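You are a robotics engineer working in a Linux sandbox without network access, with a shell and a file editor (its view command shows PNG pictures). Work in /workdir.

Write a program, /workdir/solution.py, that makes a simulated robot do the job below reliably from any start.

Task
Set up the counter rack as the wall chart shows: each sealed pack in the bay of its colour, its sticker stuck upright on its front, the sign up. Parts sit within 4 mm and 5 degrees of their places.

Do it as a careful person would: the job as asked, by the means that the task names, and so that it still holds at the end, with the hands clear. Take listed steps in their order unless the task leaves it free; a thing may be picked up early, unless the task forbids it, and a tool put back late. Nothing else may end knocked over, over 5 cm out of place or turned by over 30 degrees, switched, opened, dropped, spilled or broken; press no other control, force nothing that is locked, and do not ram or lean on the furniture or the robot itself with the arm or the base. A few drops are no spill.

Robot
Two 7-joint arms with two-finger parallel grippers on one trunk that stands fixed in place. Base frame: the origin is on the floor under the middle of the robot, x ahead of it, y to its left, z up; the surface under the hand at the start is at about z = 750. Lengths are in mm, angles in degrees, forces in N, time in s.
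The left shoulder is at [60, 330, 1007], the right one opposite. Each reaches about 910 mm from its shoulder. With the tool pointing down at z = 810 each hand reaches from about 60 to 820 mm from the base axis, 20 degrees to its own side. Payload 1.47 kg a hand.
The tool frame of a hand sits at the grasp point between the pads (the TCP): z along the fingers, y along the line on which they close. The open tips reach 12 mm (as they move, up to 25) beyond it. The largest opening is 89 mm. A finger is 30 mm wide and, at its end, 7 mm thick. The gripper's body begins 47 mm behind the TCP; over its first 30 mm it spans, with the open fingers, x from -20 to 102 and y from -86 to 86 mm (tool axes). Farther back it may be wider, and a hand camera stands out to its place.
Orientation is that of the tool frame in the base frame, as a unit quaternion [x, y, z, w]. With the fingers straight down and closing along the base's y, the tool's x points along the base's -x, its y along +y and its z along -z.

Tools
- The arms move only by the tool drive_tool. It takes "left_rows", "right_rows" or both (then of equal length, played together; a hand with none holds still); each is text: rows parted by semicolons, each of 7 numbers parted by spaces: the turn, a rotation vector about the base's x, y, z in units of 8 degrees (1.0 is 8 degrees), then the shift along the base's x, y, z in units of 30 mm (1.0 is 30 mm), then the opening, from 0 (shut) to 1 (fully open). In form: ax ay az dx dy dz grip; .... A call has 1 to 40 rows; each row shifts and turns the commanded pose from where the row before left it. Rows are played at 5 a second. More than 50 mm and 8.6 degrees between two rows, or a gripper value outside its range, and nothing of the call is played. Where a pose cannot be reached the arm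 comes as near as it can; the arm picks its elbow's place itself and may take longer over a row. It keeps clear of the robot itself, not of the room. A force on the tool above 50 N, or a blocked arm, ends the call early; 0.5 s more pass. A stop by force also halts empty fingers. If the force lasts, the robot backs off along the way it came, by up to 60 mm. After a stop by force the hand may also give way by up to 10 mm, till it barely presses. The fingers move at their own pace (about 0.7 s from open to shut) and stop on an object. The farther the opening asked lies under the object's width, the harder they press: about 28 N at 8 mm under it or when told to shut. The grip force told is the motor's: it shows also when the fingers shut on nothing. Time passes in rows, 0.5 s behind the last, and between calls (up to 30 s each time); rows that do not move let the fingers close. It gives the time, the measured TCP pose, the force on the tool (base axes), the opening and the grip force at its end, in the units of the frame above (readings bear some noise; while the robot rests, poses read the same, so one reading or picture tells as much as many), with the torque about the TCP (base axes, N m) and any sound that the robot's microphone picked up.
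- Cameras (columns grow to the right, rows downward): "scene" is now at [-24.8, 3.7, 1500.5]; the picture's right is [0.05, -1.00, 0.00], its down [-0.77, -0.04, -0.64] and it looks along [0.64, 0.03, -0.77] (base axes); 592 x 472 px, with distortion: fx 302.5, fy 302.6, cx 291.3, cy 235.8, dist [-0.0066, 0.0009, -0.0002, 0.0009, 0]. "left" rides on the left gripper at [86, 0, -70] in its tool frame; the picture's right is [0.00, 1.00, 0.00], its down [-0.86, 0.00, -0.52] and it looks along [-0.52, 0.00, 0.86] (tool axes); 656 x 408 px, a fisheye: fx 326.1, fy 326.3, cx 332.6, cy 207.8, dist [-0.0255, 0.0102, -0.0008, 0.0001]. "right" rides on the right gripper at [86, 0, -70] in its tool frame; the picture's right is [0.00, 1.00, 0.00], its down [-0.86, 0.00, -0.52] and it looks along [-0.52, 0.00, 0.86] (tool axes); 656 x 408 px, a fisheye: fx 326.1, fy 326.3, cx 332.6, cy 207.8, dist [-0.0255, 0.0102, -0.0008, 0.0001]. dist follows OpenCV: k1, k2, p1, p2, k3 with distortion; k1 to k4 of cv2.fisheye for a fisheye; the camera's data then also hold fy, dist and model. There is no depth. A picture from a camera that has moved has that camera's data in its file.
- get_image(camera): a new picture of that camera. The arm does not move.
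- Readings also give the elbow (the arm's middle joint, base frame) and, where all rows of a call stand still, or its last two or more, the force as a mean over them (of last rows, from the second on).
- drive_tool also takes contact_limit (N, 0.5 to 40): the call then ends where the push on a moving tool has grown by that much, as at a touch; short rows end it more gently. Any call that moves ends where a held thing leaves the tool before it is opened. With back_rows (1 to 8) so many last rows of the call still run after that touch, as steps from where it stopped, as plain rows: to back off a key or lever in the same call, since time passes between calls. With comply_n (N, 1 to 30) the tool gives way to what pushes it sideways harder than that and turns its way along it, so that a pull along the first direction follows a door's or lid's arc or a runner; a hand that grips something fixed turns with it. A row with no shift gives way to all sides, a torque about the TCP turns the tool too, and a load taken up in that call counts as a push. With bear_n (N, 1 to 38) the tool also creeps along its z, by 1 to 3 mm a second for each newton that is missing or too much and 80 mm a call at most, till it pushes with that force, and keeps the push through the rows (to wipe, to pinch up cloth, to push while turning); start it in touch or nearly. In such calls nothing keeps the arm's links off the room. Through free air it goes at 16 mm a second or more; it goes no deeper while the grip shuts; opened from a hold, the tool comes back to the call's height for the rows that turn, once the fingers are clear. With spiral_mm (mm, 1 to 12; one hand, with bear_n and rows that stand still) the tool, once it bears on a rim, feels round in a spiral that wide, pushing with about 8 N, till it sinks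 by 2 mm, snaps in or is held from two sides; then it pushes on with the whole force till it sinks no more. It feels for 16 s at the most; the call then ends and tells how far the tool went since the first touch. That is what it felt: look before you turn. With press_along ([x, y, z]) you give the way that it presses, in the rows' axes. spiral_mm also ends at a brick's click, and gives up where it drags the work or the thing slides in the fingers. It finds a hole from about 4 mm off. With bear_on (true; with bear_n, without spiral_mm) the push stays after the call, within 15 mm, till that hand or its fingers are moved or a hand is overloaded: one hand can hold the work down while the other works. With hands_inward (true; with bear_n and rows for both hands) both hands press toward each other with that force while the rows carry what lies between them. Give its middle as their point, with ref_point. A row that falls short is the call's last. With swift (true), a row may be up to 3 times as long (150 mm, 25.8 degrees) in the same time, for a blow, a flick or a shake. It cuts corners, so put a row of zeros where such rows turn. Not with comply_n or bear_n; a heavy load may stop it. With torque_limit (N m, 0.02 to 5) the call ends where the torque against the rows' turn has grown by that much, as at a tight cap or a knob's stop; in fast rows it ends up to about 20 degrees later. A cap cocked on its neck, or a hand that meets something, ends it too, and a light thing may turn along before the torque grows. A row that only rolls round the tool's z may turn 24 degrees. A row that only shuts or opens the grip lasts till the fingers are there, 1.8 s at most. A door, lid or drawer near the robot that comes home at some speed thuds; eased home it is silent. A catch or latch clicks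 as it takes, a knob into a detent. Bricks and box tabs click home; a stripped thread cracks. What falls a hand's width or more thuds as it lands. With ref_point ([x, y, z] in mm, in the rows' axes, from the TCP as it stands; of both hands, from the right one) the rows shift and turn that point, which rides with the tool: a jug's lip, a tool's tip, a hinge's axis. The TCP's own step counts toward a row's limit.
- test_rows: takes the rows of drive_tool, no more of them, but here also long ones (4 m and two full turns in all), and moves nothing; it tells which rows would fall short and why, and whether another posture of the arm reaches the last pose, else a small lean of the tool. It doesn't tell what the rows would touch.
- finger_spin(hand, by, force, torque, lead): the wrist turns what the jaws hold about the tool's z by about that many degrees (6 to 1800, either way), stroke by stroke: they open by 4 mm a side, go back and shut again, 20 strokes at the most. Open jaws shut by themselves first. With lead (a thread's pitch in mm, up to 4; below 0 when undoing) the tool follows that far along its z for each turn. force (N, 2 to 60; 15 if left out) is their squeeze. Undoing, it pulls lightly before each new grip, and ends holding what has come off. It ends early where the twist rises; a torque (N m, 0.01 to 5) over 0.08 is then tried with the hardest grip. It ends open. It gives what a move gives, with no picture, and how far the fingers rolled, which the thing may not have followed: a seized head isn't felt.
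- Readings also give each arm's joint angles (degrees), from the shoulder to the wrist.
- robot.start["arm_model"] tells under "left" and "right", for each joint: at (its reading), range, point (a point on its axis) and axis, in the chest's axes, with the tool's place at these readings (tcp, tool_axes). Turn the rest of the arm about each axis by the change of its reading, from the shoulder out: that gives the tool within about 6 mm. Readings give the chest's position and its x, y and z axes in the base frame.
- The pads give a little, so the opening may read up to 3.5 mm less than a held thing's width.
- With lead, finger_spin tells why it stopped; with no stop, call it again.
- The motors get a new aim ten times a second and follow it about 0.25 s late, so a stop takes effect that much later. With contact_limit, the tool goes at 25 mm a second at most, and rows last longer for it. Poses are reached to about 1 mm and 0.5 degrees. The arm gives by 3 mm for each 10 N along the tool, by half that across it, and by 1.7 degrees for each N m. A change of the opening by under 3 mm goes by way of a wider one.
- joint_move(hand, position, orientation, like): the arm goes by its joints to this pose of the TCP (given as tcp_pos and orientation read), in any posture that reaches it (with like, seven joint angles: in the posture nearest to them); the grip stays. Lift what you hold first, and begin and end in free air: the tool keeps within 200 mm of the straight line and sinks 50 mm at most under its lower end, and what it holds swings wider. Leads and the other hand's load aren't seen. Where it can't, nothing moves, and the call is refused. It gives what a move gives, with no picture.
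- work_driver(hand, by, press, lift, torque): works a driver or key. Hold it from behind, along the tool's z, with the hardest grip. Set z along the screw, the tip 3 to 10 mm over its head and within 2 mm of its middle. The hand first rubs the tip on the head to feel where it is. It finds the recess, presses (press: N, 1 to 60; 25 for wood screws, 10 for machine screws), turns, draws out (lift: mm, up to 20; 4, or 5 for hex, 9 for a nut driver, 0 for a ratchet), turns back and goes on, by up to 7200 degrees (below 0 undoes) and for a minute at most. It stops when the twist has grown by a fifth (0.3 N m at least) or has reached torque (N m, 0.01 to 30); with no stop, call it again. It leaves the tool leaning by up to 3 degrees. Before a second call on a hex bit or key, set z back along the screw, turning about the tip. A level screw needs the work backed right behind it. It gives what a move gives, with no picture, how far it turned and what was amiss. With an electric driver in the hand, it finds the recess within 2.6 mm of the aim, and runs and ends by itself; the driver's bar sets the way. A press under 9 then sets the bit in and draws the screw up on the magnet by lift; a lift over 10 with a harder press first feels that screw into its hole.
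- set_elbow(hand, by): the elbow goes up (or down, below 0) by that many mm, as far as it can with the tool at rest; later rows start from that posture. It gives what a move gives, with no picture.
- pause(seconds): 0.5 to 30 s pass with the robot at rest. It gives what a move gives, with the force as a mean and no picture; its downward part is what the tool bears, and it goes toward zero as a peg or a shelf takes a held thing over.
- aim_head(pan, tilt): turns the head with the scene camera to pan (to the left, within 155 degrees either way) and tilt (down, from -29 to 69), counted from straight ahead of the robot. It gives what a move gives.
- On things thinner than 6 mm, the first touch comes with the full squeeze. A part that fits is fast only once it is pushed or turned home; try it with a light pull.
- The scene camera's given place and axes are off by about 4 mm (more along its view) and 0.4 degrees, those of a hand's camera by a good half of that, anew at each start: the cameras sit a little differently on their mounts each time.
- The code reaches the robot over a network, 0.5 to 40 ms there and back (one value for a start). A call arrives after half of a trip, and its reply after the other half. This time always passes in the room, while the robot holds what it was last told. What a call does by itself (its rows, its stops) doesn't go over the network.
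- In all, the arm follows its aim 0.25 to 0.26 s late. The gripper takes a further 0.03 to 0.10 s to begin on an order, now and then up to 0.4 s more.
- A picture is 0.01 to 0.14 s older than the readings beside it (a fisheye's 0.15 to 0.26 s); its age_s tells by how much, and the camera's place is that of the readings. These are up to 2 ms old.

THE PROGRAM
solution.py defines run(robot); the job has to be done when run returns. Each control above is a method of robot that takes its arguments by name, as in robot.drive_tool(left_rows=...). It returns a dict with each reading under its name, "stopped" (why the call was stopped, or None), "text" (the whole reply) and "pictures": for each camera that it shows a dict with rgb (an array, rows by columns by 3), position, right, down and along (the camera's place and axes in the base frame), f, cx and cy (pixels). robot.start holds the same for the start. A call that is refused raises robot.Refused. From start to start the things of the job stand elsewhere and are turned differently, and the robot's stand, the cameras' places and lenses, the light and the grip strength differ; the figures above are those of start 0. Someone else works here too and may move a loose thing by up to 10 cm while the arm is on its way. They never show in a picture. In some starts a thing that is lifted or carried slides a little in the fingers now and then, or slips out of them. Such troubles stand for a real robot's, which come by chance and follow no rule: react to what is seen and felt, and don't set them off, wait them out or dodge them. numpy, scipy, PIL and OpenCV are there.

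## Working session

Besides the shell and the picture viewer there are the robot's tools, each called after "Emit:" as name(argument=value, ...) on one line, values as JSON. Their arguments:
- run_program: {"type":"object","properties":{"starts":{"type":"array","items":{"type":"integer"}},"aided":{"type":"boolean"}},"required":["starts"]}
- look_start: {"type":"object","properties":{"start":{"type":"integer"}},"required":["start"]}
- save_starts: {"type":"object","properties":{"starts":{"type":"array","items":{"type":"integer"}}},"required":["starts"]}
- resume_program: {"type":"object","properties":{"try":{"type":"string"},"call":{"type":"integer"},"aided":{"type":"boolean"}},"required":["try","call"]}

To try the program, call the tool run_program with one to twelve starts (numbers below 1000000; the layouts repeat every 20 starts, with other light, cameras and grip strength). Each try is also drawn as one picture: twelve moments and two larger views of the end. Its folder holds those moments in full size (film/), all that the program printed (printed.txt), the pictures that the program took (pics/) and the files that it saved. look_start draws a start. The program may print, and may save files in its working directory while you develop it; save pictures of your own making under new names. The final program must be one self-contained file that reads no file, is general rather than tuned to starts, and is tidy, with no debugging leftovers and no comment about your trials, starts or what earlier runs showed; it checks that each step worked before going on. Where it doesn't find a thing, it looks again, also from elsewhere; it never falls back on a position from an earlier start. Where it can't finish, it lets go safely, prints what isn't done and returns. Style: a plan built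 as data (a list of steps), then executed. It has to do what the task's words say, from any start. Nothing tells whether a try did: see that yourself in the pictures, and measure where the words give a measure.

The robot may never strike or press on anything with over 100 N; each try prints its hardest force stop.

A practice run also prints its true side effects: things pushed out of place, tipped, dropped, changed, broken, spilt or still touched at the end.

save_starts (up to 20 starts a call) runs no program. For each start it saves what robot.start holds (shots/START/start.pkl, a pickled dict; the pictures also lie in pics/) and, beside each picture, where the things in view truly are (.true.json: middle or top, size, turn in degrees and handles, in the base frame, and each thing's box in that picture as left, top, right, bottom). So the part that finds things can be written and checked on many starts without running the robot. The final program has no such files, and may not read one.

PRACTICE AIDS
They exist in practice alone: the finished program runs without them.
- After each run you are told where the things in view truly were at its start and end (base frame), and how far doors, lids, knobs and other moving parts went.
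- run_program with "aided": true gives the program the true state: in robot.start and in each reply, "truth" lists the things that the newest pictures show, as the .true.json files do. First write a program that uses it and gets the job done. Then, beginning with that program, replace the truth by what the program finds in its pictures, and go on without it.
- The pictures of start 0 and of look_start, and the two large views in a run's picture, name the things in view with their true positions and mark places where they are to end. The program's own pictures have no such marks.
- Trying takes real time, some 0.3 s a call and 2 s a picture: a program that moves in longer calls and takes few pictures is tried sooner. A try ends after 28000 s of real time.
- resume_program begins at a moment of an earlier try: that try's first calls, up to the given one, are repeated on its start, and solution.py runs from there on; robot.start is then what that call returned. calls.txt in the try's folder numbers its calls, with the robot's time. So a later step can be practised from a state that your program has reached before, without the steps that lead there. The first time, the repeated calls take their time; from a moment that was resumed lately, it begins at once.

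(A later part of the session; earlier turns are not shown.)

View /workdir/tmp/o.png

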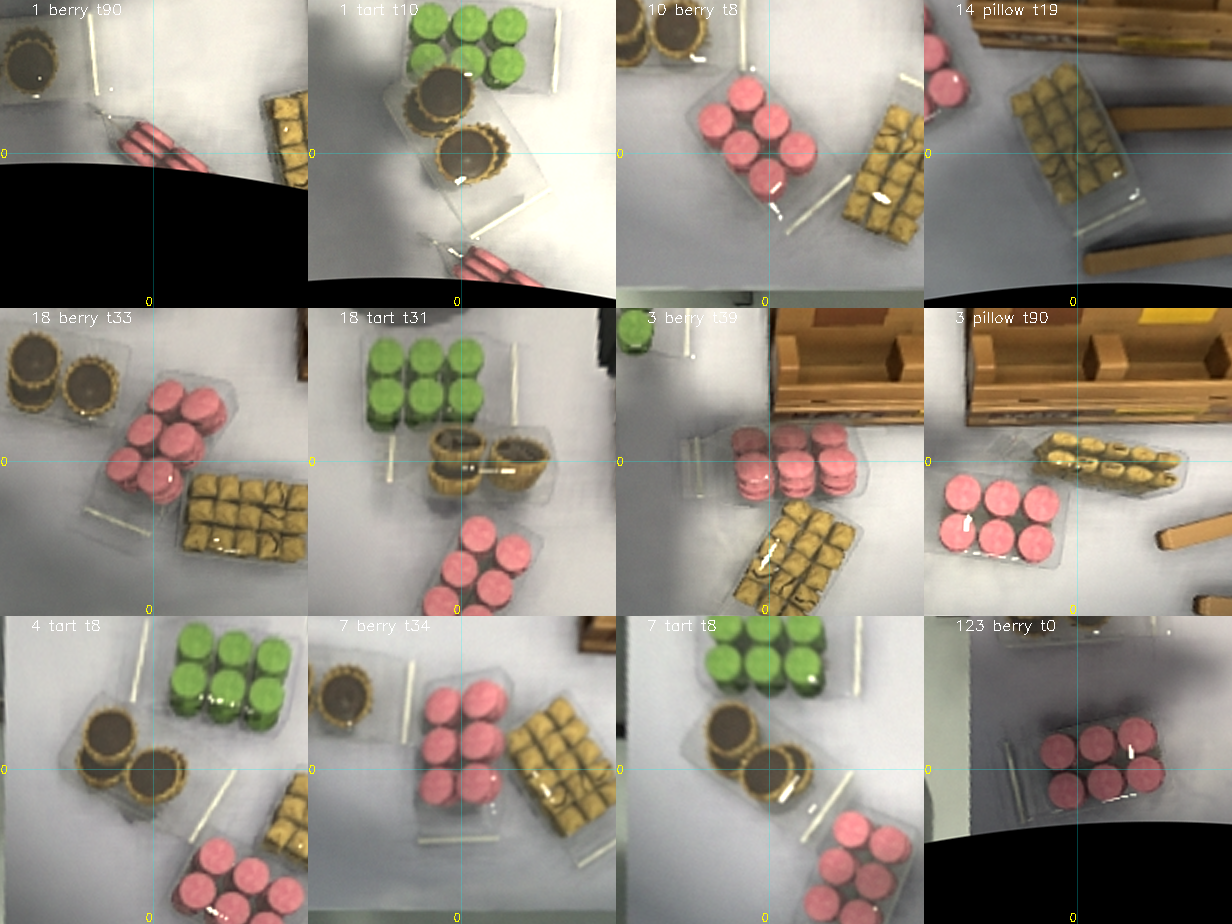

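```bash
cd /workdir && ls && wc -l src/*.py && cat mk.sh && cat src/a_base.py src/b_hand.py
```

```text
__pycache__
crop.py
dev.py
devtail.py
devtail_old.py
e1.py
e2.py
e3.py
ed.py
kin.py
lib.py
mk.sh
mont.py
pics
py
runs
shots
solution.py
src
start0
tmp
vis.py
x1.py
x10.py
x11.py
x12.py
x13.py
x14.py
x2.py
x3.py
x4.py
x5.py
x6.py
x7.py
x8.py
x9.py
x_common.py
xa.py
  264 src/a_base.py
  137 src/b_hand.py
  314 src/c_things.py
  167 src/d_control.py
  198 src/e_cell.py
  267 src/f_parts.py
  153 src/g_stickers.py
   65 src/z_run.py
 1565 total
#!/bin/bash
cd /workdir
if [ -z "$1" ]; then cat src/[a-z]_*.py > solution.py; else cat src/[a-z]_*.py devtail.py "$@" > solution.py; fi
python3 -m py_compile solution.py
import copy
import itertools
from collections import namedtuple
from functools import cached_property

import cv2
import numpy as np
from scipy import ndimage
from scipy.spatial import ConvexHull
from scipy.spatial.transform import Rotation

# ---------------------------------------------------------------- geometry (mm, degrees)

X, Y, Z = np.eye(3)
TABLE = 750.0


def unit(v):
    v = np.asarray(v, float)
    return v / np.linalg.norm(v)


def turn(axis, degrees):
    return Rotation.from_rotvec(unit(axis) * np.radians(degrees)).as_matrix()


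def rotvec(matrix):
    return Rotation.from_matrix(matrix).as_rotvec(degrees=True)


def angle_between(a, b):
    return np.degrees(np.arccos(np.clip(unit(a) @ unit(b), -1, 1)))


def axes_from(z, y):
    """The right-handed axes with this z, and with a y as near to the given one as can be."""
    z = unit(z)
    y = unit(y - z * (np.asarray(y) @ z))
    return np.column_stack([np.cross(y, z), y, z])


class Pose:
    """A place and a set of axes. `a * b` chains two poses; `a(points)` carries points out of a's frame."""

    def __init__(self, p=(0, 0, 0), R=np.eye(3)):
        self.p, self.R = np.array(p, float), np.array(R, float)

    def __mul__(self, other):
        return Pose(self(other.p), self.R @ other.R)

    def __call__(self, points):
        return np.asarray(points, float) @ self.R.T + self.p

    def inverse(self):
        return Pose(-self.R.T @ self.p, self.R.T)

    def shifted(self, by):
        return Pose(self.p + by, self.R)

    def nudged(self, by):
        """Shifted by by[:3] and turned by the rotation vector by[3:], both in its own axes."""
        return self * Pose(by[:3], Rotation.from_rotvec(by[3:], degrees=True).as_matrix())

    def toward(self, other, share):
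        """That share of the straight way to another pose."""
        spin = Rotation.from_rotvec(share * rotvec(other.R @ self.R.T), degrees=True)
        return Pose(self.p + share * (other.p - self.p), spin.as_matrix() @ self.R)

    def gap(self, other):
        """Distance and angle to another pose."""
        return np.linalg.norm(self.p - other.p), np.linalg.norm(rotvec(self.R.T @ other.R))

    x = property(lambda self: self.R[:, 0])
    y = property(lambda self: self.R[:, 1])
    z = property(lambda self: self.R[:, 2])


def flat(x, y, z, yaw):
    return Pose((x, y, z), turn(Z, yaw))


def grid(xs, ys, zs):
    return np.stack(np.meshgrid(xs, ys, zs), -1).reshape(-1, 3).astype(float)


def between(poses, step, swing):
    """The poses on the straight ways from each of these to the next, at most `step` and `swing` apart."""
    way = []
    for start, end in zip(poses, poses[1:]):
        count = int(np.ceil(max(1, *np.divide(start.gap(end), (step, swing))) - 1e-6))
        way += [start.toward(end, k / count) for k in range(1, count + 1)]
    return way


def thinned(path, most):
    """At most so many of the poses, evenly spread, with the first and the last."""
    return [path[k] for k in np.linspace(0, len(path) - 1, min(most, len(path))).round().astype(int)]


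# ---------------------------------------------------------------- cameras

GREY = 128.0


def tint_of(rgb):
    """Brightness, red against green, and yellow against blue, on a log scale: a shadow changes only the first."""
    level = np.log((np.asarray(rgb, np.float32) + 10) / (GREY + 10))
    return np.stack([level.mean(-1), level[..., 0] - level[..., 1], level[..., :2].mean(-1) - level[..., 2]], -1)


class View:
    """A picture with its lens and its camera's pose (x right, y down, z along the view).

    Its colours are scaled so that the table's colour, as this camera shows it, becomes a neutral grey."""

    def __init__(self, picture, mount_error=Pose(), table_colour=GREY):
        u, _, vt = np.linalg.svd(np.column_stack([picture[k] for k in ("right", "down", "along")]))
        self.pose = Pose(picture["position"], u @ vt) * mount_error
        self.rgb = (picture["rgb"] * (GREY / np.asarray(table_colour))).astype(np.float32)
        self.focal = np.array([picture["f"], picture.get("fy", picture["f"])])
        self.centre = np.array([picture["cx"], picture["cy"]])
        self.dist = np.asarray(picture.get("dist", np.zeros(5)), float)
        self.fisheye = picture.get("model") == "fisheye"
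        rows, columns = np.indices(self.rgb.shape[:2])
        off_centre = np.hypot(columns - self.centre[0], rows - self.centre[1]) / self.focal[0]
        self.clear = (off_centre < (1.04 if self.fisheye else np.inf)).astype(np.uint8)

    @cached_property
    def tint(self):
        return tint_of(cv2.GaussianBlur(self.rgb, (0, 0), 1.0))

    def _bend(self, angle):
        return np.polyval([*self.dist[3::-1], 1], angle * angle)

    def project(self, points):
        q = (np.asarray(points, float) - self.pose.p) @ self.pose.R
        if self.fisheye:
            radius = np.hypot(q[..., 0], q[..., 1]) + 1e-9
            angle = np.arctan2(radius, q[..., 2])
            xy = q[..., :2] * (angle * self._bend(angle) / radius)[..., None]
        else:
            xy = q[..., :2] / np.maximum(q[..., 2:], 1e-3)
            r2 = np.minimum((xy * xy).sum(-1, keepdims=True), 4)
            xy = xy * (1 + r2 * (self.dist[0] + r2 * self.dist[1]))
        return self.centre + self.focal * xy

    def sample(self, image, pixels, mode=cv2.INTER_LINEAR):
        pixels = np.asarray(pixels, np.float32)
        shape = pixels.shape[:-1]
        sheet = pixels.reshape(-1, shape[-1], 2)
        return cv2.remap(image, sheet, None, mode).reshape(shape + image.shape[2:])

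    def sees(self, pixels):
        return self.sample(self.clear, pixels, cv2.INTER_NEAREST) > 0

    def without(self, solids):
        """This view with all that these solids cover blanked out."""
        view = copy.copy(self)
        view.clear = self.clear.copy()
        for solid in solids:
            points = solid.skin(10)
            ahead = points - self.pose.p
            points = points[ahead @ self.pose.z > 0.35 * np.linalg.norm(ahead, axis=1)]
            if len(points) > 2:
                outline = cv2.convexHull(np.round(self.project(points)).astype(np.int32))
                cv2.polylines(cv2.fillConvexPoly(view.clear, outline, 0), [outline], True, 0, 3)
        return view

    def table_colour(self):
        """The table is the bluest thing that covers much of the work area."""
        pixels = self.project(grid(np.arange(450, 760, 8), np.arange(-450, 260, 8), TABLE))
        colours = self.sample(self.rgb, pixels)[self.sees(pixels)]
        colours = colours[colours.min(1) > 0.5 * np.median(colours)]
        blueness = colours[:, 2] / colours[:, :2].mean(1)
        low, high = np.percentile(blueness, (45, 85))
        return np.median(colours[(blueness >= low) & (blueness <= high)], axis=0)


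# ---------------------------------------------------------------- fitting models to edges

class Edges:
    """Short straight pieces of a model's edges, each with the colour step expected across it."""

    def __init__(self, lines, piece=10.0):
        """lines: (start, end, direction to the outside, colour step from the outside to the inside)."""
        rows = []
        for start, end, outward, step in lines:
            start, end = np.asarray(start, float), np.asarray(end, float)
            count = max(1, round(np.linalg.norm(end - start) / piece))
            half = (end - start) / (2 * count)
            rows += [(start + (2 * i + 1) * half, half, unit(outward), unit(step)) for i in range(count)]
        self.middle, self.half, self.outward, self.step = (np.array(c) for c in zip(*rows))


def match_edges(view, pose, edges, reach, weakest):
    """Seeks each piece up to `reach` pixels to either side. Gives its pixel, its normal, and if it was seen and found."""
    along = np.linspace(-0.8, 0.8, 5)[:, None]
    pixels = view.project(pose(edges.middle[:, None] + edges.half[:, None] * along))
    normal = (pixels[:, -1] - pixels[:, 0]) @ [[0, 1], [-1, 0]]
    normal /= np.linalg.norm(normal, axis=1, keepdims=True) + 1e-9
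    outward = view.project(pose(edges.middle + edges.outward)) - pixels[:, 2]
    normal *= np.where((normal * outward).sum(1) < 0, -1, 1)[:, None]
    offsets = np.arange(-reach - 2, reach + 2.1, 0.5)
    strips = pixels[:, :, None] + normal[:, None, None] * offsets[:, None]
    profile = np.einsum("npoc,nc->no", view.sample(view.rgb, strips), edges.step) / len(along)
    slope = -2 * ndimage.gaussian_filter1d(profile, 1.6, axis=1, order=1, mode="nearest")
    clear = ndimage.minimum_filter1d(view.sees(strips).all(1), 9, axis=1)
    peak = (slope >= np.roll(slope, 1, 1)) & (slope >= np.roll(slope, -1, 1)) & clear & (abs(offsets) <= reach)
    score = np.where(peak, slope, 0) / (1 + (offsets / reach) ** 2)
    best = np.clip(score.argmax(1), 1, len(offsets) - 2)
    before, top, after = (slope[np.arange(len(best)), best + k] for k in (-1, 0, 1))
    shift = offsets[best] + 0.25 * np.clip((after - before) / (2 * top - before - after + 1e-9), -1, 1)
    found = (score.max(1) > 0) & (top > weakest)
    return pixels[:, 2] + normal * shift[:, None], normal, clear[:, len(offsets) // 2], found


def at_least_usual(shown):
    """How much each pose shows, for taking means: a pose gains nothing by showing more or less than the others."""
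    return np.maximum(shown, np.median(shown, axis=0))


def edge_support(view, poses, edges, depth):
    """For each pose, how well the colours `depth` mm to both sides of the edges show the expected steps, from -1 to 1."""
    points = np.stack([edges.middle - depth * edges.outward, edges.middle + depth * edges.outward])
    pixels = view.project(np.array([pose(points) for pose in poses]))
    colours = view.sample(view.rgb, pixels)
    steps = np.tanh(np.einsum("pnc,nc->pn", colours[:, 0] - colours[:, 1], edges.step) / 20)
    seen = view.sees(pixels).all(1)
    return (steps * seen).sum(1) / (at_least_usual(seen.sum(1)) + 1)


def fit_edges(views, edges_for, pose, freedom, reaches=(8, 5, 3, 2), weakest=2.5, roughness=0.0):
    """Moves `pose` till the model's edges lie on the pictures'.

    edges_for(view, pose) gives the edges that this view can show; freedom is how far the pose may be
    off along and about each of its own axes. Reaches and misses count in pixels or, where that is more,
    in the model's roughness (mm). Gives the pose and the share of seen pieces that agree."""
    freedom = np.asarray(freedom, float)
    free = np.flatnonzero(freedom)
    change = np.zeros(6)
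    for reach in reaches:
        now = pose.nudged(change)
        matches, seen = [], 0
        for view in views:
            edges = edges_for(view, now)
            grain = max(1, roughness * view.focal[0] / np.median(np.linalg.norm(now(edges.middle) - view.pose.p, axis=1)))
            pixel, normal, visible, found = match_edges(view, now, edges, round(reach * grain), weakest)
            matches.append((view, edges.middle[found], pixel[found], normal[found] / grain))
            seen += (visible | found).sum()

        def misses(by):
            moved = pose.nudged(by)
            return np.concatenate([((v.project(moved(m)) - px) * n).sum(1) for v, m, px, n in matches])

        if len(misses(change)) < 4:
            return now, 0.0
        slopes = np.column_stack([(misses(change + 0.1 * np.eye(6)[k]) - misses(change)) / 0.1 for k in free])
        for width in (reach, reach / 2, reach / 4, reach / 4):
            miss = misses(change)
            weighted = slopes.T / (1 + (miss / width) ** 2)
            prior = 1 / freedom[free] ** 2
            change[free] -= np.linalg.solve(weighted @ slopes + np.diag(prior), weighted @ miss + prior * change[free])
    return pose.nudged(change), (abs(misses(change)) < 1.2).sum() / max(seen, 8)


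# ---------------------------------------------------------------- solids and the room between them

class Box:
    def __init__(self, pose, low, high):
        self.pose = pose * Pose(np.add(low, high) / 2)
        self.half = np.abs(np.subtract(high, low)) / 2

    def carried(self, pose):
        return Box(pose * self.pose, -self.half, self.half)

    def distance(self, points):
        """How far points lie outside (above 0) or inside (below 0)."""
        beyond = np.abs((points - self.pose.p) @ self.pose.R) - self.half
        return np.linalg.norm(np.maximum(beyond, 0), axis=-1) + np.minimum(beyond.max(-1), 0)

    def skin(self, spacing):
        """Points all over its faces."""
        steps = [np.linspace(-h, h, int(np.ceil(2 * h / spacing)) + 1) for h in self.half]
        points = grid(*steps)
        return self.pose(points[(np.abs(points) > self.half - 1e-6).any(1)])

    def outline(self, eye, step):
        """The lines of its outline as seen from the eye, for `Edges`."""
        eye, axes, lines = self.pose.inverse()(eye), np.eye(3), []
        for along in range(3):
            for first, second in ((1, 1), (1, -1), (-1, 1), (-1, -1)):
                normals = first * axes[along - 1], second * axes[along - 2]
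                facing = [eye @ normal > self.half @ abs(normal) for normal in normals]
                if facing[0] != facing[1]:
                    middle, reach = self.half * sum(normals), (self.half[along] - 2) * axes[along]
                    lines.append((self.pose(middle - reach), self.pose(middle + reach), self.pose.R @ sum(normals), step))
        return lines


class Drum:
    """An upright cylinder that stands on the origin of its pose."""

    def __init__(self, pose, radius, height):
        self.pose, self.radius, self.height = pose, radius, height

    def carried(self, pose):
        return Drum(pose * self.pose, self.radius, self.height)

    def distance(self, points):
        points = points - self.pose.p
        beyond = np.stack([np.hypot(points[:, 0], points[:, 1]) - self.radius, points[:, 2] - self.height], -1)
        return np.linalg.norm(np.maximum(beyond, 0), axis=-1) + np.minimum(beyond.max(-1), 0)

    def skin(self, spacing):
        return self.pose(np.vstack([ring(self.radius, z, int(7 * self.radius / spacing)) for z in (0, self.height)]))


def ring(radius, z, count):
    angles = np.linspace(0, 2 * np.pi, count, endpoint=False)
    return np.column_stack([radius * np.cos(angles), radius * np.sin(angles), np.full(count, z)])


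def rod(start, end, width, depth):
    """A box from start to end; its width lies as near to x as can be."""
    length = np.linalg.norm(np.subtract(end, start))
    return Box(Pose(start, axes_from(np.subtract(end, start), X)), (-depth / 2, -width / 2, 0), (depth / 2, width / 2, length))


def room(points, solids):
    """The least distance from the points to the solids."""
    return min((solid.distance(points).min() for solid in solids), default=np.inf)


# ---------------------------------------------------------------- the hand's shape

MOUNT = Pose((85.5, 0, -70), axes_from((-0.5167, 0, 0.8562), (-0.8562, 0, -0.5167)))
FULL_OPENING = 89.0
DARKER = (-1, -1, -1)


def tip_reach(opening):
    """How far the fingertips stand beyond the TCP; they swing on links of 55 mm."""
    return np.sqrt(55 ** 2 - (35.5 - (FULL_OPENING - opening) / 2) ** 2) - 30


def finger_solids(opening):
    y, z = opening / 2, tip_reach(opening)
    return [Box(Pose(), (-15, side * y, z - back), (15, side * (y + thick), z - short))
            for side in (1, -1) for short, back, thick in ((0, 11, 7), (11, 42, 12))]


def body_solids(opening):
    """All of the hand but the fingers: knuckles, palm, camera and wrist."""
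    y, z = opening / 2, tip_reach(opening)
    wide, back = np.interp(opening, (0, 64, 89), (55, 74, 82)), np.interp(opening, (0, 64, 89), (42, 56, 67))
    knuckles = [rod((0, side * (y + 10), z - 40), (0, side * wide, 3 - back), 18, 17) for side in (1, -1)]
    return knuckles + [Box(Pose(), (-9, -wide, -back - 10), (9, wide, -back)), Box(Pose(), (-24, -49, -150), (32, 49, -47)),
                       Box(Pose(), (-55, -20, -120), (-24, 20, -80)), Box(MOUNT, (-13, -13, -22), (13, 13, 6)),
                       rod((32, 0, -122), (80, 0, -88), 12, 12), Box(Pose(), (-42, -45, -260), (42, 45, -150))]


def hand_solids(opening):
    return finger_solids(opening) + body_solids(opening)


def skin_of(solids, spacing=12):
    return np.vstack([solid.skin(spacing) for solid in solids])


def leaning_grasp(tip, toward, lean, width):
    """The tool with its fingertips at `tip`, leaning from the vertical toward a direction, its camera on the upper side."""
    z = turn(np.cross(Z, toward), lean) @ -Z
    return Pose(tip - tip_reach(width) * z, axes_from(z, np.cross(Z, toward)))


def viewpoint(target, along, distance):
    """The tool's pose from which its camera looks along a direction at the target, from under the fingers."""
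    along = unit(along)
    return Pose(target - distance * along, axes_from(along, Z)) * MOUNT.inverse()


def finger_edges(opening):
    y, z = opening / 2, tip_reach(opening)
    lines = []
    for side in (np.array([1, 1, 1]), np.array([1, -1, 1])):
        lines += [(side * (-15, y + 0.15, z - 24), side * (-15, y + 0.15, z - 4), -side * Y, DARKER),
                  (side * (-11, y + 1, z), side * (11, y + 1, z), -side * Y, DARKER),
                  (side * (15, y + 3, z - 2.3), side * (15, y + 6, z - 2.3), Z, DARKER),
                  (side * (15, y + 7.1, z - 14), side * (15, y + 7.1, z - 3), side * Y, DARKER),
                  (side * (15, y + 8, z - 36), side * (15, y + 8, z - 21), side * Y, DARKER)]
    return Edges(lines, 3.5)


def mount_error_from(picture, opening):
    """Where the camera truly sits against its given place, judged by the fingers' outline; and how well that fits."""
    view = View(picture)
    view.pose, view.rgb = Pose(), 30 * np.log(view.rgb + 25)
    edges = finger_edges(opening)
    tool, quality = fit_edges([view], lambda *_: edges, MOUNT.inverse(), (5, 5, 5, 0, 0, 0), (14, 10, 5, 3, 2))
    return MOUNT.inverse() * tool.inverse(), quality
```

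```bash
cd /workdir && cat src/c_things.py src/d_control.py
```

```text
# ---------------------------------------------------------------- finding things by their colours

TABLE_TOP, WOOD, NAVY = (120, 120, 120), (98, 71, 40), (38, 49, 52)
LINER, WHITE = (141, 137, 97), (158, 155, 133)
BRIGHTER = (1, 1, 1)


def colour_step(outside, inside):
    """The step between two colours, less the part of it that a shadow on the outside would make as well."""
    return np.subtract(inside, outside) * 0.15 + inside - unit(outside) * (unit(outside) @ inside)


class Pattern:
    """Groups of points on and around a thing, each group with the colour expected there. The first is the thing's own."""

    def __init__(self, *groups):
        self.points = np.vstack([points for points, _ in groups])
        index = np.concatenate([[k] * len(points) for k, (points, _) in enumerate(groups)])
        self.tint = tint_of([colour for _, colour in groups])[index]
        self.spread = (0.35, 0.06, 0.11) + np.abs(self.tint) * (0, 0.12, 0.15)
        self.shares = np.eye(len(groups))[index] / np.bincount(index)

    def likeness(self, views, points):
        """From 0 to 1, for each set of its points in the base frame. What no view shows counts as poor."""
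        alike, shown = 0.05, 0.15
        for view in views:
            pixels = view.project(points)
            seen = view.sees(pixels)
            miss = view.sample(view.tint, pixels) - self.tint
            weight = seen * self.shares.sum(1) + 1e-9
            miss[..., 0] -= np.clip(np.average(miss[..., 0], -1, weight), -0.8, 0.5)[..., None]
            alike = alike + (np.exp(-0.5 * ((miss / self.spread) ** 2).sum(-1)) * seen) @ self.shares
            shown = shown + seen @ self.shares
        return np.exp(np.log(alike / shown).mean(-1))

    def stands_out(self, view, points):
        """For each set of its points, how much more of the thing's own colour shows on the thing than around it."""
        pixels = view.project(points)
        seen = view.sees(pixels)
        miss = (view.sample(view.tint, pixels) - self.tint[0]) / self.spread[0] * (0.4, 0.8, 0.6)
        alike = (np.exp(-0.5 * (miss ** 2).sum(-1)) * seen) @ self.shares / (at_least_usual(seen @ self.shares) + 0.05)
        return alike[:, 0] - alike[:, 1:].mean(1)

    def rate(self, views, places, height):
        """The likeness at each place (x, y, yaw) on the table."""
        scores = []
        for batch in np.array_split(places, len(places) // 4000 + 1):
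            xy = (batch[:, :1] + 1j * batch[:, 1:2]) + np.exp(1j * np.radians(batch[:, 2:])) * (self.points @ (1, 1j, 0))
            scores.append(self.likeness(views, np.stack(np.broadcast_arrays(xy.real, xy.imag, height + self.points[:, 2]), -1)))
        return np.concatenate(scores)

    def search(self, views, area, height, spacing, yaws):
        """The likeliest poses within the area (low x, low y, high x, high y), best first, each with its likeness."""
        key = self.points[0]
        spots = grid(np.arange(area[0], area[2], spacing), np.arange(area[1], area[3], spacing), height + key[2])
        miss = np.full(len(spots), np.inf)
        for view in views:
            pixels = view.project(spots[:, None])
            off = np.linalg.norm((view.sample(view.tint, pixels)[:, 0] - self.tint[0]) / self.spread[0] * (0.6, 1, 1), axis=1)
            miss = np.where(view.sees(pixels)[:, 0], np.minimum(miss, off), miss)
        spots = spots[np.argsort(miss)[:min(1200, max(1, (miss < 1.8).sum()))]]
        places = np.vstack([(spots - turn(Z, yaw) @ key) * (1, 1, 0) + (0, 0, yaw) for yaw in yaws])
        scores, found = self.rate(views, places, height), []
        for _ in range(8):
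            place = places[scores.argmax()]
            scores[np.linalg.norm(places[:, :2] - place[:2], axis=1) < 6 * spacing] = 0
            for size in (4, 4, 2, 2, 1, 1):
                around = place + size * grid(*[(0, -1, 1)] * 3) * (1, 1, 0.7)
                rated = self.rate(views, around, height)
                place = around[rated.argmax()]
            found.append((rated.max(), flat(*place[:2], height, place[2])))
        return sorted(found, key=lambda item: -item[0])


def border(x, y, z, count):
    """Points around a rectangle; x and y are its two bounds each."""
    return np.vstack([grid(np.linspace(*x, count[0] + 2)[1:-1], y, z), grid(x, np.linspace(*y, count[1] + 2)[1:-1], z)])


def rectangle(frame, x, y, step):
    """The lines around a rectangle in the xy plane of the frame, for `Edges`."""
    lines = [((x[0] + 2, y[k], 0), (x[1] - 2, y[k], 0), side * Y) for k, side in enumerate((-1, 1))]
    lines += [((x[k], y[0] + 2, 0), (x[k], y[1] - 2, 0), side * X) for k, side in enumerate((-1, 1))]
    return [(frame(start), frame(end), frame.R @ outward, step) for start, end, outward in lines]


def circle(centre, radius, count, step):
    """The lines around a level circle, for `Edges`."""
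    return [(centre + point - np.cross(point, Z) * 3 / count, centre + point + np.cross(point, Z) * 3 / count, point, step)
            for point in ring(radius, 0, count)]


# ---------------------------------------------------------------- the things of the job

WORK_AREA = (270, -640, 860, 640)
DOWN = axes_from(-Z, Y)

# A flavour's colour in print, its biscuits' colour, and the colour step into the top of a biscuit.
Flavour = namedtuple("Flavour", "name ink filling hue")
FLAVOURS = (Flavour("tart", (70, 43, 25), (58, 51, 42), (-1, -0.4, 1.1)), Flavour("pillow", (146, 118, 32), (96, 83, 53), (1, 0.5, -1.4)),
            Flavour("berry", (147, 76, 81), (114, 69, 71), (1, -1.3, 0.3)), Flavour("matcha", (60, 92, 36), (88, 116, 55), (-0.5, 1.3, -0.8)))


class Thing:
    """Something that stands or lies on the table. Subclasses give its shape, colour pattern and edges."""
    height, spacing, yaws = 0.0, 5, range(0, 360, 10)
    least_likeness, least_fit, piece, roughness, weakest = 0.42, 0.5, 10.0, 0.6, 2.5
    lengthwise = (0,)  # shifts from which its ends are sought
    draggable = None  # the fingertips' pose on it while it is dragged
    play = None  # along and about which of its axes it can be seen to slide in the fingers
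    pose, place = None, None  # in the base frame, and in the rack's once it sits there

    def solids(self):
        return [solid.carried(self.pose) for solid in self.shape] if self.pose else []

    def cover(self):
        """The solids that hide what lies behind it."""
        return self.solids()

    def edges(self, view, pose):
        return Edges(self.lines(pose.inverse()(view.pose.p)), self.piece)

    def fit(self, views, pose, freedom=(8, 8, 0, 0, 0, 5), **options):
        """The pose near the given one that suits the edges in the views, and how well it does."""
        return fit_edges(views, self.edges, pose, freedom, weakest=self.weakest, roughness=self.roughness, **options)

    def shown(self, views):
        """The share of it that the best of the views would show."""
        return max(view.sees(view.project(self.pose(self.pattern.points))).mean() for view in views)

    def likeness(self, views, pose):
        return self.pattern.likeness(views, pose(self.pattern.points)[None])[0]

    def judge(self, views, pose):
        """The pose near the given one that suits the views best, and its merit: 0 where they don't show it, else up to 1."""
        pose, fit = self.confirm(views, pose)
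        merit = fit * self.likeness(views, pose)
        return pose, merit if fit > self.least_fit and merit > 0.2 else 0

    def sightings(self, views, area):
        """The poses within the area that look like such a thing, the likeliest first, each with its merit."""
        for likeness, pose in self.pattern.search(views, area, TABLE + self.height, self.spacing, self.yaws):
            if likeness > self.least_likeness:
                yield self.judge(views, pose)

    def confirm(self, views, pose):
        return max((self.fit(views, pose * Pose(shift * X)) for shift in self.lengthwise), key=lambda found: round(found[1], 2))


class Rack(Thing):
    """x runs along it to the right, y to its back. The backrest's frame has y up the slope and z out of it."""
    name, spacing, yaws, piece = "rack", 10, range(-150, -29, 6), 7.0
    backrest = Pose((0, 21.2, 91.3), turn(X, 60))
    fascia = Pose((0, -55.6, 22), turn(X, 90))
    bay_middles = (-120, -40, 40, 120)
    shape = [Box(Pose(), (-164, -59, 0), (164, 59, 12)), Box(backrest, (-164, -89, -5), (164, 0, 0)),
             Box(backrest, (-164, -89, 0), (164, -61, 35)), Box(Pose(), (-164, -56, 0), (164, -50, 31))]
    pattern = Pattern((backrest(grid((0, -80, 80, -156, 156), (-10, -30, -50), 0)), WOOD),
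                      (grid(np.linspace(-156, 156, 12), -47, 38), WOOD),
                      (np.vstack([backrest(grid((-174, 174), (-10, -30, -50), 0)), grid((-150, -90, -30, 30, 90, 150), -72, 0)]), TABLE_TOP))

    def __init__(self):
        self.bays = {}

    def read_bays(self, views):
        """The middle of the bay of each flavour's colour; nothing where the colours can't be told apart."""
        misses = np.zeros((4, 4))
        for bay, middle in enumerate(self.bay_middles):
            points = (self.pose * self.backrest)(grid(middle + np.array([-12, 0, 12]), (-42, -30, -18), 0))
            for index, flavour in enumerate(FLAVOURS):
                misses[index, bay] = -Pattern((points, flavour.ink)).likeness(views, points[None])[0]
        bays = {flavour: self.bay_middles[bay] for flavour, bay in zip(FLAVOURS, misses.argmin(1))}
        return bays if len(set(bays.values())) == 4 else {}

    def lines(self, eye):
        wood = colour_step(TABLE_TOP, WOOD)
        lines = [line for line in Box(self.backrest, (-163.4, -50, -4.5), (163.4, 0, 0)).outline(eye, wood)
                 if line[2] @ self.backrest.y > -0.1 and line[2][0] * eye[0] < 170]
        if eye[1] < -60:
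            lines.append(((-160, -59.3, 3.4), (160, -59.3, 3.4), -Y - Z, wood))
        elif eye[1] < 0.18 * eye[2] - 61:
            lines.append(((-160, -59, 12), (160, -59, 12), -Y, wood))
        for flavour, middle in self.bays.items():
            step = colour_step(WOOD, flavour.ink) if flavour.name != "tart" else (-1, -1, -0.5)
            lines += rectangle(self.backrest, (middle - 22, middle + 22), (-54.5, -4.5), step)
            if eye[1] < -54.5 - 0.3 * eye[2]:
                lines += rectangle(self.fascia, (middle - 30, middle + 30), (-8.4, 8.4), step)
        return lines

    def seat(self, flavour):
        """The place of a pack that sits in its bay."""
        return self.backrest * Pose((self.bays[flavour], -27.8, 13))


class Pack(Thing):
    """y runs to its sealed end, z out of its front."""
    height, yaws, least_fit, roughness, weakest = 13.0, range(0, 360, 12), 0.4, 0.9, 1.2
    shape = [Box(Pose(), (-28, -57, -13), (28, 34, 13)), Box(Pose(), (-28, 34, -6), (28, 57, 6))]
    draggable, play, seal = Pose((0, -15, 13), DOWN), (0, 1, 1, 1, 0, 0), 45.5

    def __init__(self, flavour):
        self.flavour, self.name = flavour, f"{flavour.name} pack"
        if flavour.name == "tart":
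            biscuits, filling = [(4.9, 4.1, 12.2), (-4.9, -34.5, 12.2)], ring(10, 0, 12)
            self.tops = [line for centre in biscuits for line in circle(centre, 15.2, 24, flavour.hue)]
        elif flavour.name == "pillow":
            biscuits, filling = grid((-17, 0, 17), np.arange(-46, 19, 16), 8), ring(3, 0, 2)
            self.tops = [line for centre in biscuits for line in rectangle(Pose(centre), (-7, 7), (-6.8, 6.8), flavour.hue)]
        else:
            biscuits, filling = grid((-13, 13), (-39.6, -13.6, 12.4), 9.2), ring(7, 0, 4)
            self.tops = [line for centre in biscuits for line in circle(centre, 11.5, 12, flavour.hue)]
        self.pattern = Pattern((np.vstack([centre + filling for centre in biscuits]), flavour.filling),
                               (border((-34, 34), (-62, 33), 0, (4, 6)), TABLE_TOP))

    def cover(self):
        return [Box(self.pose, (-25, -53, -11), (25, 24, 11))] if self.pose else []

    def lines(self, eye):
        return self.tops

    def seal_contrast(self, views, pose):
        """How much more yellow than the film on both sides of it the seal's line is; a little where that isn't seen."""
        contrasts = [0.007]
        for view in views:
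            pixels = view.project(pose(grid(np.linspace(-22, 22, 12), self.seal + np.arange(-8, 9), 1)).reshape(17, 12, 3))
            level, seen = view.sample(view.tint, pixels)[..., 2], view.sees(pixels).all(0)
            if seen.sum() > 5:
                ridge = level[4:-4] - np.maximum(level[:-8], level[8:])
                contrasts += [np.clip(ridge[:, seen], -0.03, 0.1).mean(1).max()] * 3
        return np.mean(contrasts)

    def confirm(self, views, pose):
        both = [self.fit(views, at) for at in (pose, pose * flat(0, -29, 0, 180))]
        return max(both, key=lambda found: self.seal_contrast(views, found[0]))


class Post(Thing):
    """x runs along it."""
    name, height, yaws, lengthwise, play = "post", 7.0, range(0, 180, 4), (0, -10, 10), (0, 0, 1, 0, 1, 0)
    shape, draggable = [Box(Pose(), (-85, -7, -7), (85, 7, 7))], Pose(7 * Z, axes_from(-Z, X))
    pattern = Pattern((grid((0, *np.linspace(-78, 78, 14)), 0, 4), WOOD), (grid(np.linspace(-70, 70, 8), (-19, 19), 0), TABLE_TOP),
                      (grid((-95, 95), (-3, 3), 0), TABLE_TOP))

    def lines(self, eye):
        step = colour_step(TABLE_TOP, WOOD)
        sides = [line for line in Box(Pose(), (-80, -7, -7), (80, 7, 7)).outline(eye, step) if not line[2][0]]
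        facing, ends = Z if abs(eye[2]) > abs(eye[1]) else Y, []
        for side in (1, -1):
            corners = [side * x * X + depth * facing for x, half in ((85, 4.5), (80.5, 7)) for depth in (half, -half)]
            corner = max(corners, key=lambda point: side * (point - eye)[0] / abs((point - eye) @ facing))
            ends += [(corner - 4 * np.cross(X, facing), corner + 4 * np.cross(X, facing), side * X, step)] * 4
        return sides + ends


class Sign(Thing):
    """x runs along it, z up."""
    name, height, spacing, yaws = "sign", 26.0, 7, range(0, 180, 4)
    lengthwise, play = (0, -10, 10, -20, 20), (1, 0, 1, 0, 1, 0)
    shape = [Box(Pose(), (-131.5, -11.5, -26), (131.5, 11.5, 26))]
    pattern = Pattern((grid((0, *np.linspace(-124, 124, 14)), (0, -7, 7), 26), NAVY), (border((-150, 150), (-40, 40), 0, (8, 2)), TABLE_TOP))

    def lines(self, eye):
        outline = self.shape[0].outline(eye, (-1, -0.6, -0.5))
        return outline + [line for line in outline if line[2][0]] * 2


class Stand(Thing):
    """Its origin lies under the middle of the row of stickers, which lie in the xy plane of the liner's frame."""
    name, spacing, yaws = "sticker stand", 6, range(-170, -9, 5)
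    liner = Pose(55 * Z, turn(X, 60))
    shape = [Box(liner, (-102, -46, -6), (102, 6, 0)), Box(Pose(), (-102, -29, 0), (102, 29, 12))]
    pattern = Pattern((liner(grid((0, *np.linspace(-94, 94, 12)), (-30, -38), 0)), LINER), (liner(grid((-98, -50, 0, 50, 98), (-15, 0), 0)), LINER),
                      (liner(grid((-112, 112), (-35, -20, -5), 0)), TABLE_TOP))

    def lines(self, eye):
        bottom, top, *sides = rectangle(self.liner, (-101.5, 101.5), (-44, 6), colour_step(TABLE_TOP, LINER))
        return [(*bottom[:3], BRIGHTER)] + sides * 2


class Sticker(Thing):
    """x runs to the right of its print, y up, z out of its face."""
    shape, piece = [Box(Pose(), (-20, -22, -1), (20, 22, 1))], 3.0

    def __init__(self, flavour):
        self.flavour, self.name, self.on_liner = flavour, f"{flavour.name} sticker", True
        self.pattern = Pattern((grid(np.linspace(-16, 16, 5), (0, 3), 0), flavour.ink), (grid(np.linspace(-14, 14, 5), (-7, -16.5), 0), WHITE))

    def lines(self, eye):
        lines = rectangle(Pose(), (-17.6, 17.6), (-18.6, -4.8), np.subtract(WHITE, self.flavour.ink))
        if self.on_liner:
            lines += rectangle(Pose(), (-20, 20), (-22, 22), np.subtract(self.flavour.ink, LINER))
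        return lines

    def seek(self, views, poses):
        """The likeliest of the poses, and its likeness."""
        scores = self.pattern.likeness(views, np.array([pose(self.pattern.points) for pose in poses]))
        return poses[scores.argmax()], scores.max()


class Bowl(Thing):
    """Its colour is so much like the table's that it is sought by its rim."""
    name, rim = "bowl", circle(68 * Z, 75, 36, np.subtract(WHITE, TABLE_TOP))
    shape = [Drum(Pose(), 76, 68)]
    pattern = Pattern((np.vstack([(0, 0, 68), ring(40, 68, 8), ring(68, 68, 20)]), WHITE), (ring(90, 68, 20), TABLE_TOP))

    def lines(self, eye):
        return self.rim

    def sightings(self, views, area):
        poses = [Pose(spot) for spot in grid(np.arange(area[0], area[2], 8), np.arange(area[1], area[3], 8), TABLE)]
        support = sum(edge_support(view, poses, Edges(self.rim, 20), 7) for view in views)
        return (self.judge(views, poses[k]) for k in np.argsort(-support)[:6])


# ---------------------------------------------------------------- moving the arms

class Trouble(Exception):
    """A step can't go on as planned."""


class Kinematics:
    def __init__(self, start, side):
        model = start["arm_model"][side]
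        chest = Pose(start["chest position"], np.transpose(start["chest axes"]))
        self.home, self.limits = np.array(model["at"]), np.array(model["range"])
        self.points = chest(model["point"])
        self.axes = np.array([unit(chest.R @ axis) for axis in model["axis"]])
        self.tool = chest * Pose(model["tcp"], np.transpose(model["tool_axes"]))

    def forward(self, joints):
        """The tool's pose, a point on each joint's axis, and the axes."""
        turns = Rotation.from_rotvec(self.axes * (joints - self.home)[:, None], degrees=True).as_matrix()
        R, p, points, axes = np.eye(3), np.zeros(3), [], []
        for step, point, axis in zip(turns, self.points, self.axes):
            points.append(R @ point + p)
            axes.append(R @ axis)
            R, p = R @ step, points[-1] - R @ step @ point
        return Pose(p, R) * self.tool, np.array(points), np.array(axes)

    def inverse(self, goal, joints):
        """The joint angles near the given ones that reach the goal, or None. A shift of 300 mm counts as a radian."""
        for _ in range(25):
            tool, points, axes = self.forward(joints)
            miss = np.r_[(goal.p - tool.p) / 300, np.radians(rotvec(goal.R @ tool.R.T))]
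            if np.linalg.norm(miss) < 0.004:
                return joints
            jacobian = np.vstack([np.cross(axes, tool.p - points).T / 300, axes.T])
            step = np.degrees(jacobian.T @ np.linalg.solve(jacobian @ jacobian.T + 1e-3 * np.eye(6), miss))
            joints = np.clip(joints + step * min(1, 30 / abs(step).max()), self.limits[:, 0] + 2, self.limits[:, 1] - 2)
        return None

    def strain(self, joints):
        """Grows near the joints' limits, with a stretched arm or wrist, and with a low elbow or wrist."""
        play = np.minimum(joints - self.limits[:, 0], self.limits[:, 1] - joints)
        elbow, wrist = self.forward(joints)[1][3:5, 2] - TABLE
        lacks = np.r_[20 - play, 0.7 * (60 - joints[3]), 0.7 * (20 - abs(joints[5])), (350 - elbow) / 5, (190 - wrist) / 2]
        return np.sum(np.maximum(0, lacks) ** 2) / 10 + abs(joints[2]) / 15

    def follow(self, path, joints):
        """The greatest strain on the way along the path from these joint angles."""
        worst = 0
        for goal in path:
            joints = self.inverse(goal, joints)
            if joints is None:
                return np.inf
            worst = max(worst, self.strain(joints))
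        return worst

    def posture(self, path):
        """The easiest joint angles for path[0] from which the rest of the path can be followed, and the strain."""
        to_goal = path[0].p - self.points[0]
        bearing = np.degrees(np.arctan2(to_goal[1], to_goal[0])) * np.sign(self.axes[0][2])
        best = None, np.inf
        for swivel in (0, 50, -50):
            for roll in (-110, 0, 110):
                joints = self.inverse(path[0], np.array([bearing + swivel, -10, -0.8 * swivel, 110, 0, 70, roll]))
                if joints is not None and self.strain(joints) < best[1] - 1:
                    strain = self.follow(path, joints)
                    best = (joints, strain) if strain < best[1] else best
        return best


class Hand:
    def __init__(self, robot, side, readings):
        self.robot, self.side, self.readings = robot, side, readings
        self.outward = Y if side == "left" else -Y
        self.arm = Kinematics(robot.start, side)
        self.aim, self.opening = self.pose, FULL_OPENING
        self.mount_error, self.table_colour = None, GREY
        self.load, self.hold = None, None

    def _read(self, name):
        return np.array(self.readings[f"{self.side}_{name}"], float)

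    pose = property(lambda self: Pose(self._read("tcp_pos"), Rotation.from_quat(self._read("orientation")).as_matrix()))
    joints = property(lambda self: self._read("joint angles"))
    width = property(lambda self: float(self._read("grip_width")))

    def solids(self):
        return [solid.carried(self.pose) for solid in hand_solids(self.width)]

    def skin(self):
        """Points all over the hand and what it holds, in the tool's frame."""
        return np.vstack([skin_of(hand_solids(self.width), 25), self.hold(skin_of(self.load.shape))])

    def _note(self, reply, goal, slack):
        """Takes in a reply. A push by either hand resets the commanded pose, so `aim` is drawn toward the readings."""
        self.readings.update(reply)
        if self.load:
            self.load.pose = self.pose * self.hold
        distance, angle = self.pose.gap(goal)
        on_course = not reply["stopped"] and distance < slack and angle < slack / 2
        self.aim = goal.toward(self.pose, 0.35 if on_course else 1)
        return on_course

    def _rows(self, poses):
        """The rows that lead from the pose last commanded through these poses."""
        rows = [(*rotvec(end.R @ start.R.T) / 8, *(end.p - start.p) / 30, self.opening / FULL_OPENING)
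                for start, end in zip([self.aim, *poses], poses)]
        return {f"{self.side}_rows": ";".join(" ".join(f"{value:.5f}" for value in row) for row in rows)}

    def reaches(self, path):
        return "fall short" not in self.robot.test_rows(**self._rows(thinned(path, 40)))["text"]

    def drive(self, *goals, step=25.0, rest=1, **options):
        """Goes straight from goal to goal, `step` mm a row at most. Tells whether it arrived."""
        poses = between([self.aim, *goals], step, min(8.2, step / 1.5)) + [(self.aim, *goals)[-1]] * rest
        for first in range(0, len(poses), 40):
            batch = poses[first:first + 40]
            if not self._note(self.robot.drive_tool(**self._rows(batch), **options), batch[-1], 6 + step / 5):
                return False
        return True

    def move(self, *goals, **options):
        if not self.drive(*goals, **options):
            raise Trouble(f"the {self.side} hand didn't arrive ({self.readings['stopped'] or 'out of reach'})")

    def feel(self, *goals, step=5.0):
        """Goes slowly and stops at a touch. Tells whether it arrived."""
        return self.drive(*goals, step=step, contact_limit=5)

    def press(self, direction, *goals, **options):
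        """Bears lightly along the direction, while standing or on the way through the goals."""
        self.drive(*goals, step=4, rest=1 if goals else 10, bear_n=3, press_along=direction.tolist(), **options)
        self.aim = self.pose

    def grip(self, opening):
        if opening != self.opening:
            self.opening = opening
            self.drive(rest=3)

    def back_off(self, distance):
        self.move(self.aim * Pose(-distance * Z), step=10)

    def swing(self, goal, joints):
        """Goes by its joints, through free air."""
        reply = self.robot.joint_move(hand=self.side, position=goal.p.tolist(), like=joints.tolist(),
                                      orientation=Rotation.from_matrix(goal.R).as_quat().tolist())
        if not self._note(reply, goal, 8):
            raise Trouble(f"the {self.side} hand didn't arrive ({reply['stopped']})")

    def raise_elbow(self):
        """An elbow that has sunk toward the chest is in the other arm's way."""
        if self._read("elbow")[2] < self.arm.points[0][2] + 270:
            self._note(self.robot.set_elbow(hand=self.side, by=300), self.aim, 8)

    def aloft(self, pose, height, joints):
        """The pose at that height at least, drawn in toward the shoulder as far as the arm needs it."""
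        pose = pose.shifted(max(0, height - pose.p[2]) * Z)
        inward = unit((self.arm.points[0] - pose.p) * (1, 1, 0))
        for by in range(0, 200, 20):
            reaching = self.arm.inverse(pose.shifted(by * inward), joints)
            if reaching is not None and reaching[3] > 45:
                return pose.shifted(by * inward), reaching
        return pose, joints

    def picture(self):
        self.readings.update(self.robot.pause(seconds=0.5))
        return self.robot.get_image(camera=self.side)["pictures"][self.side]
```

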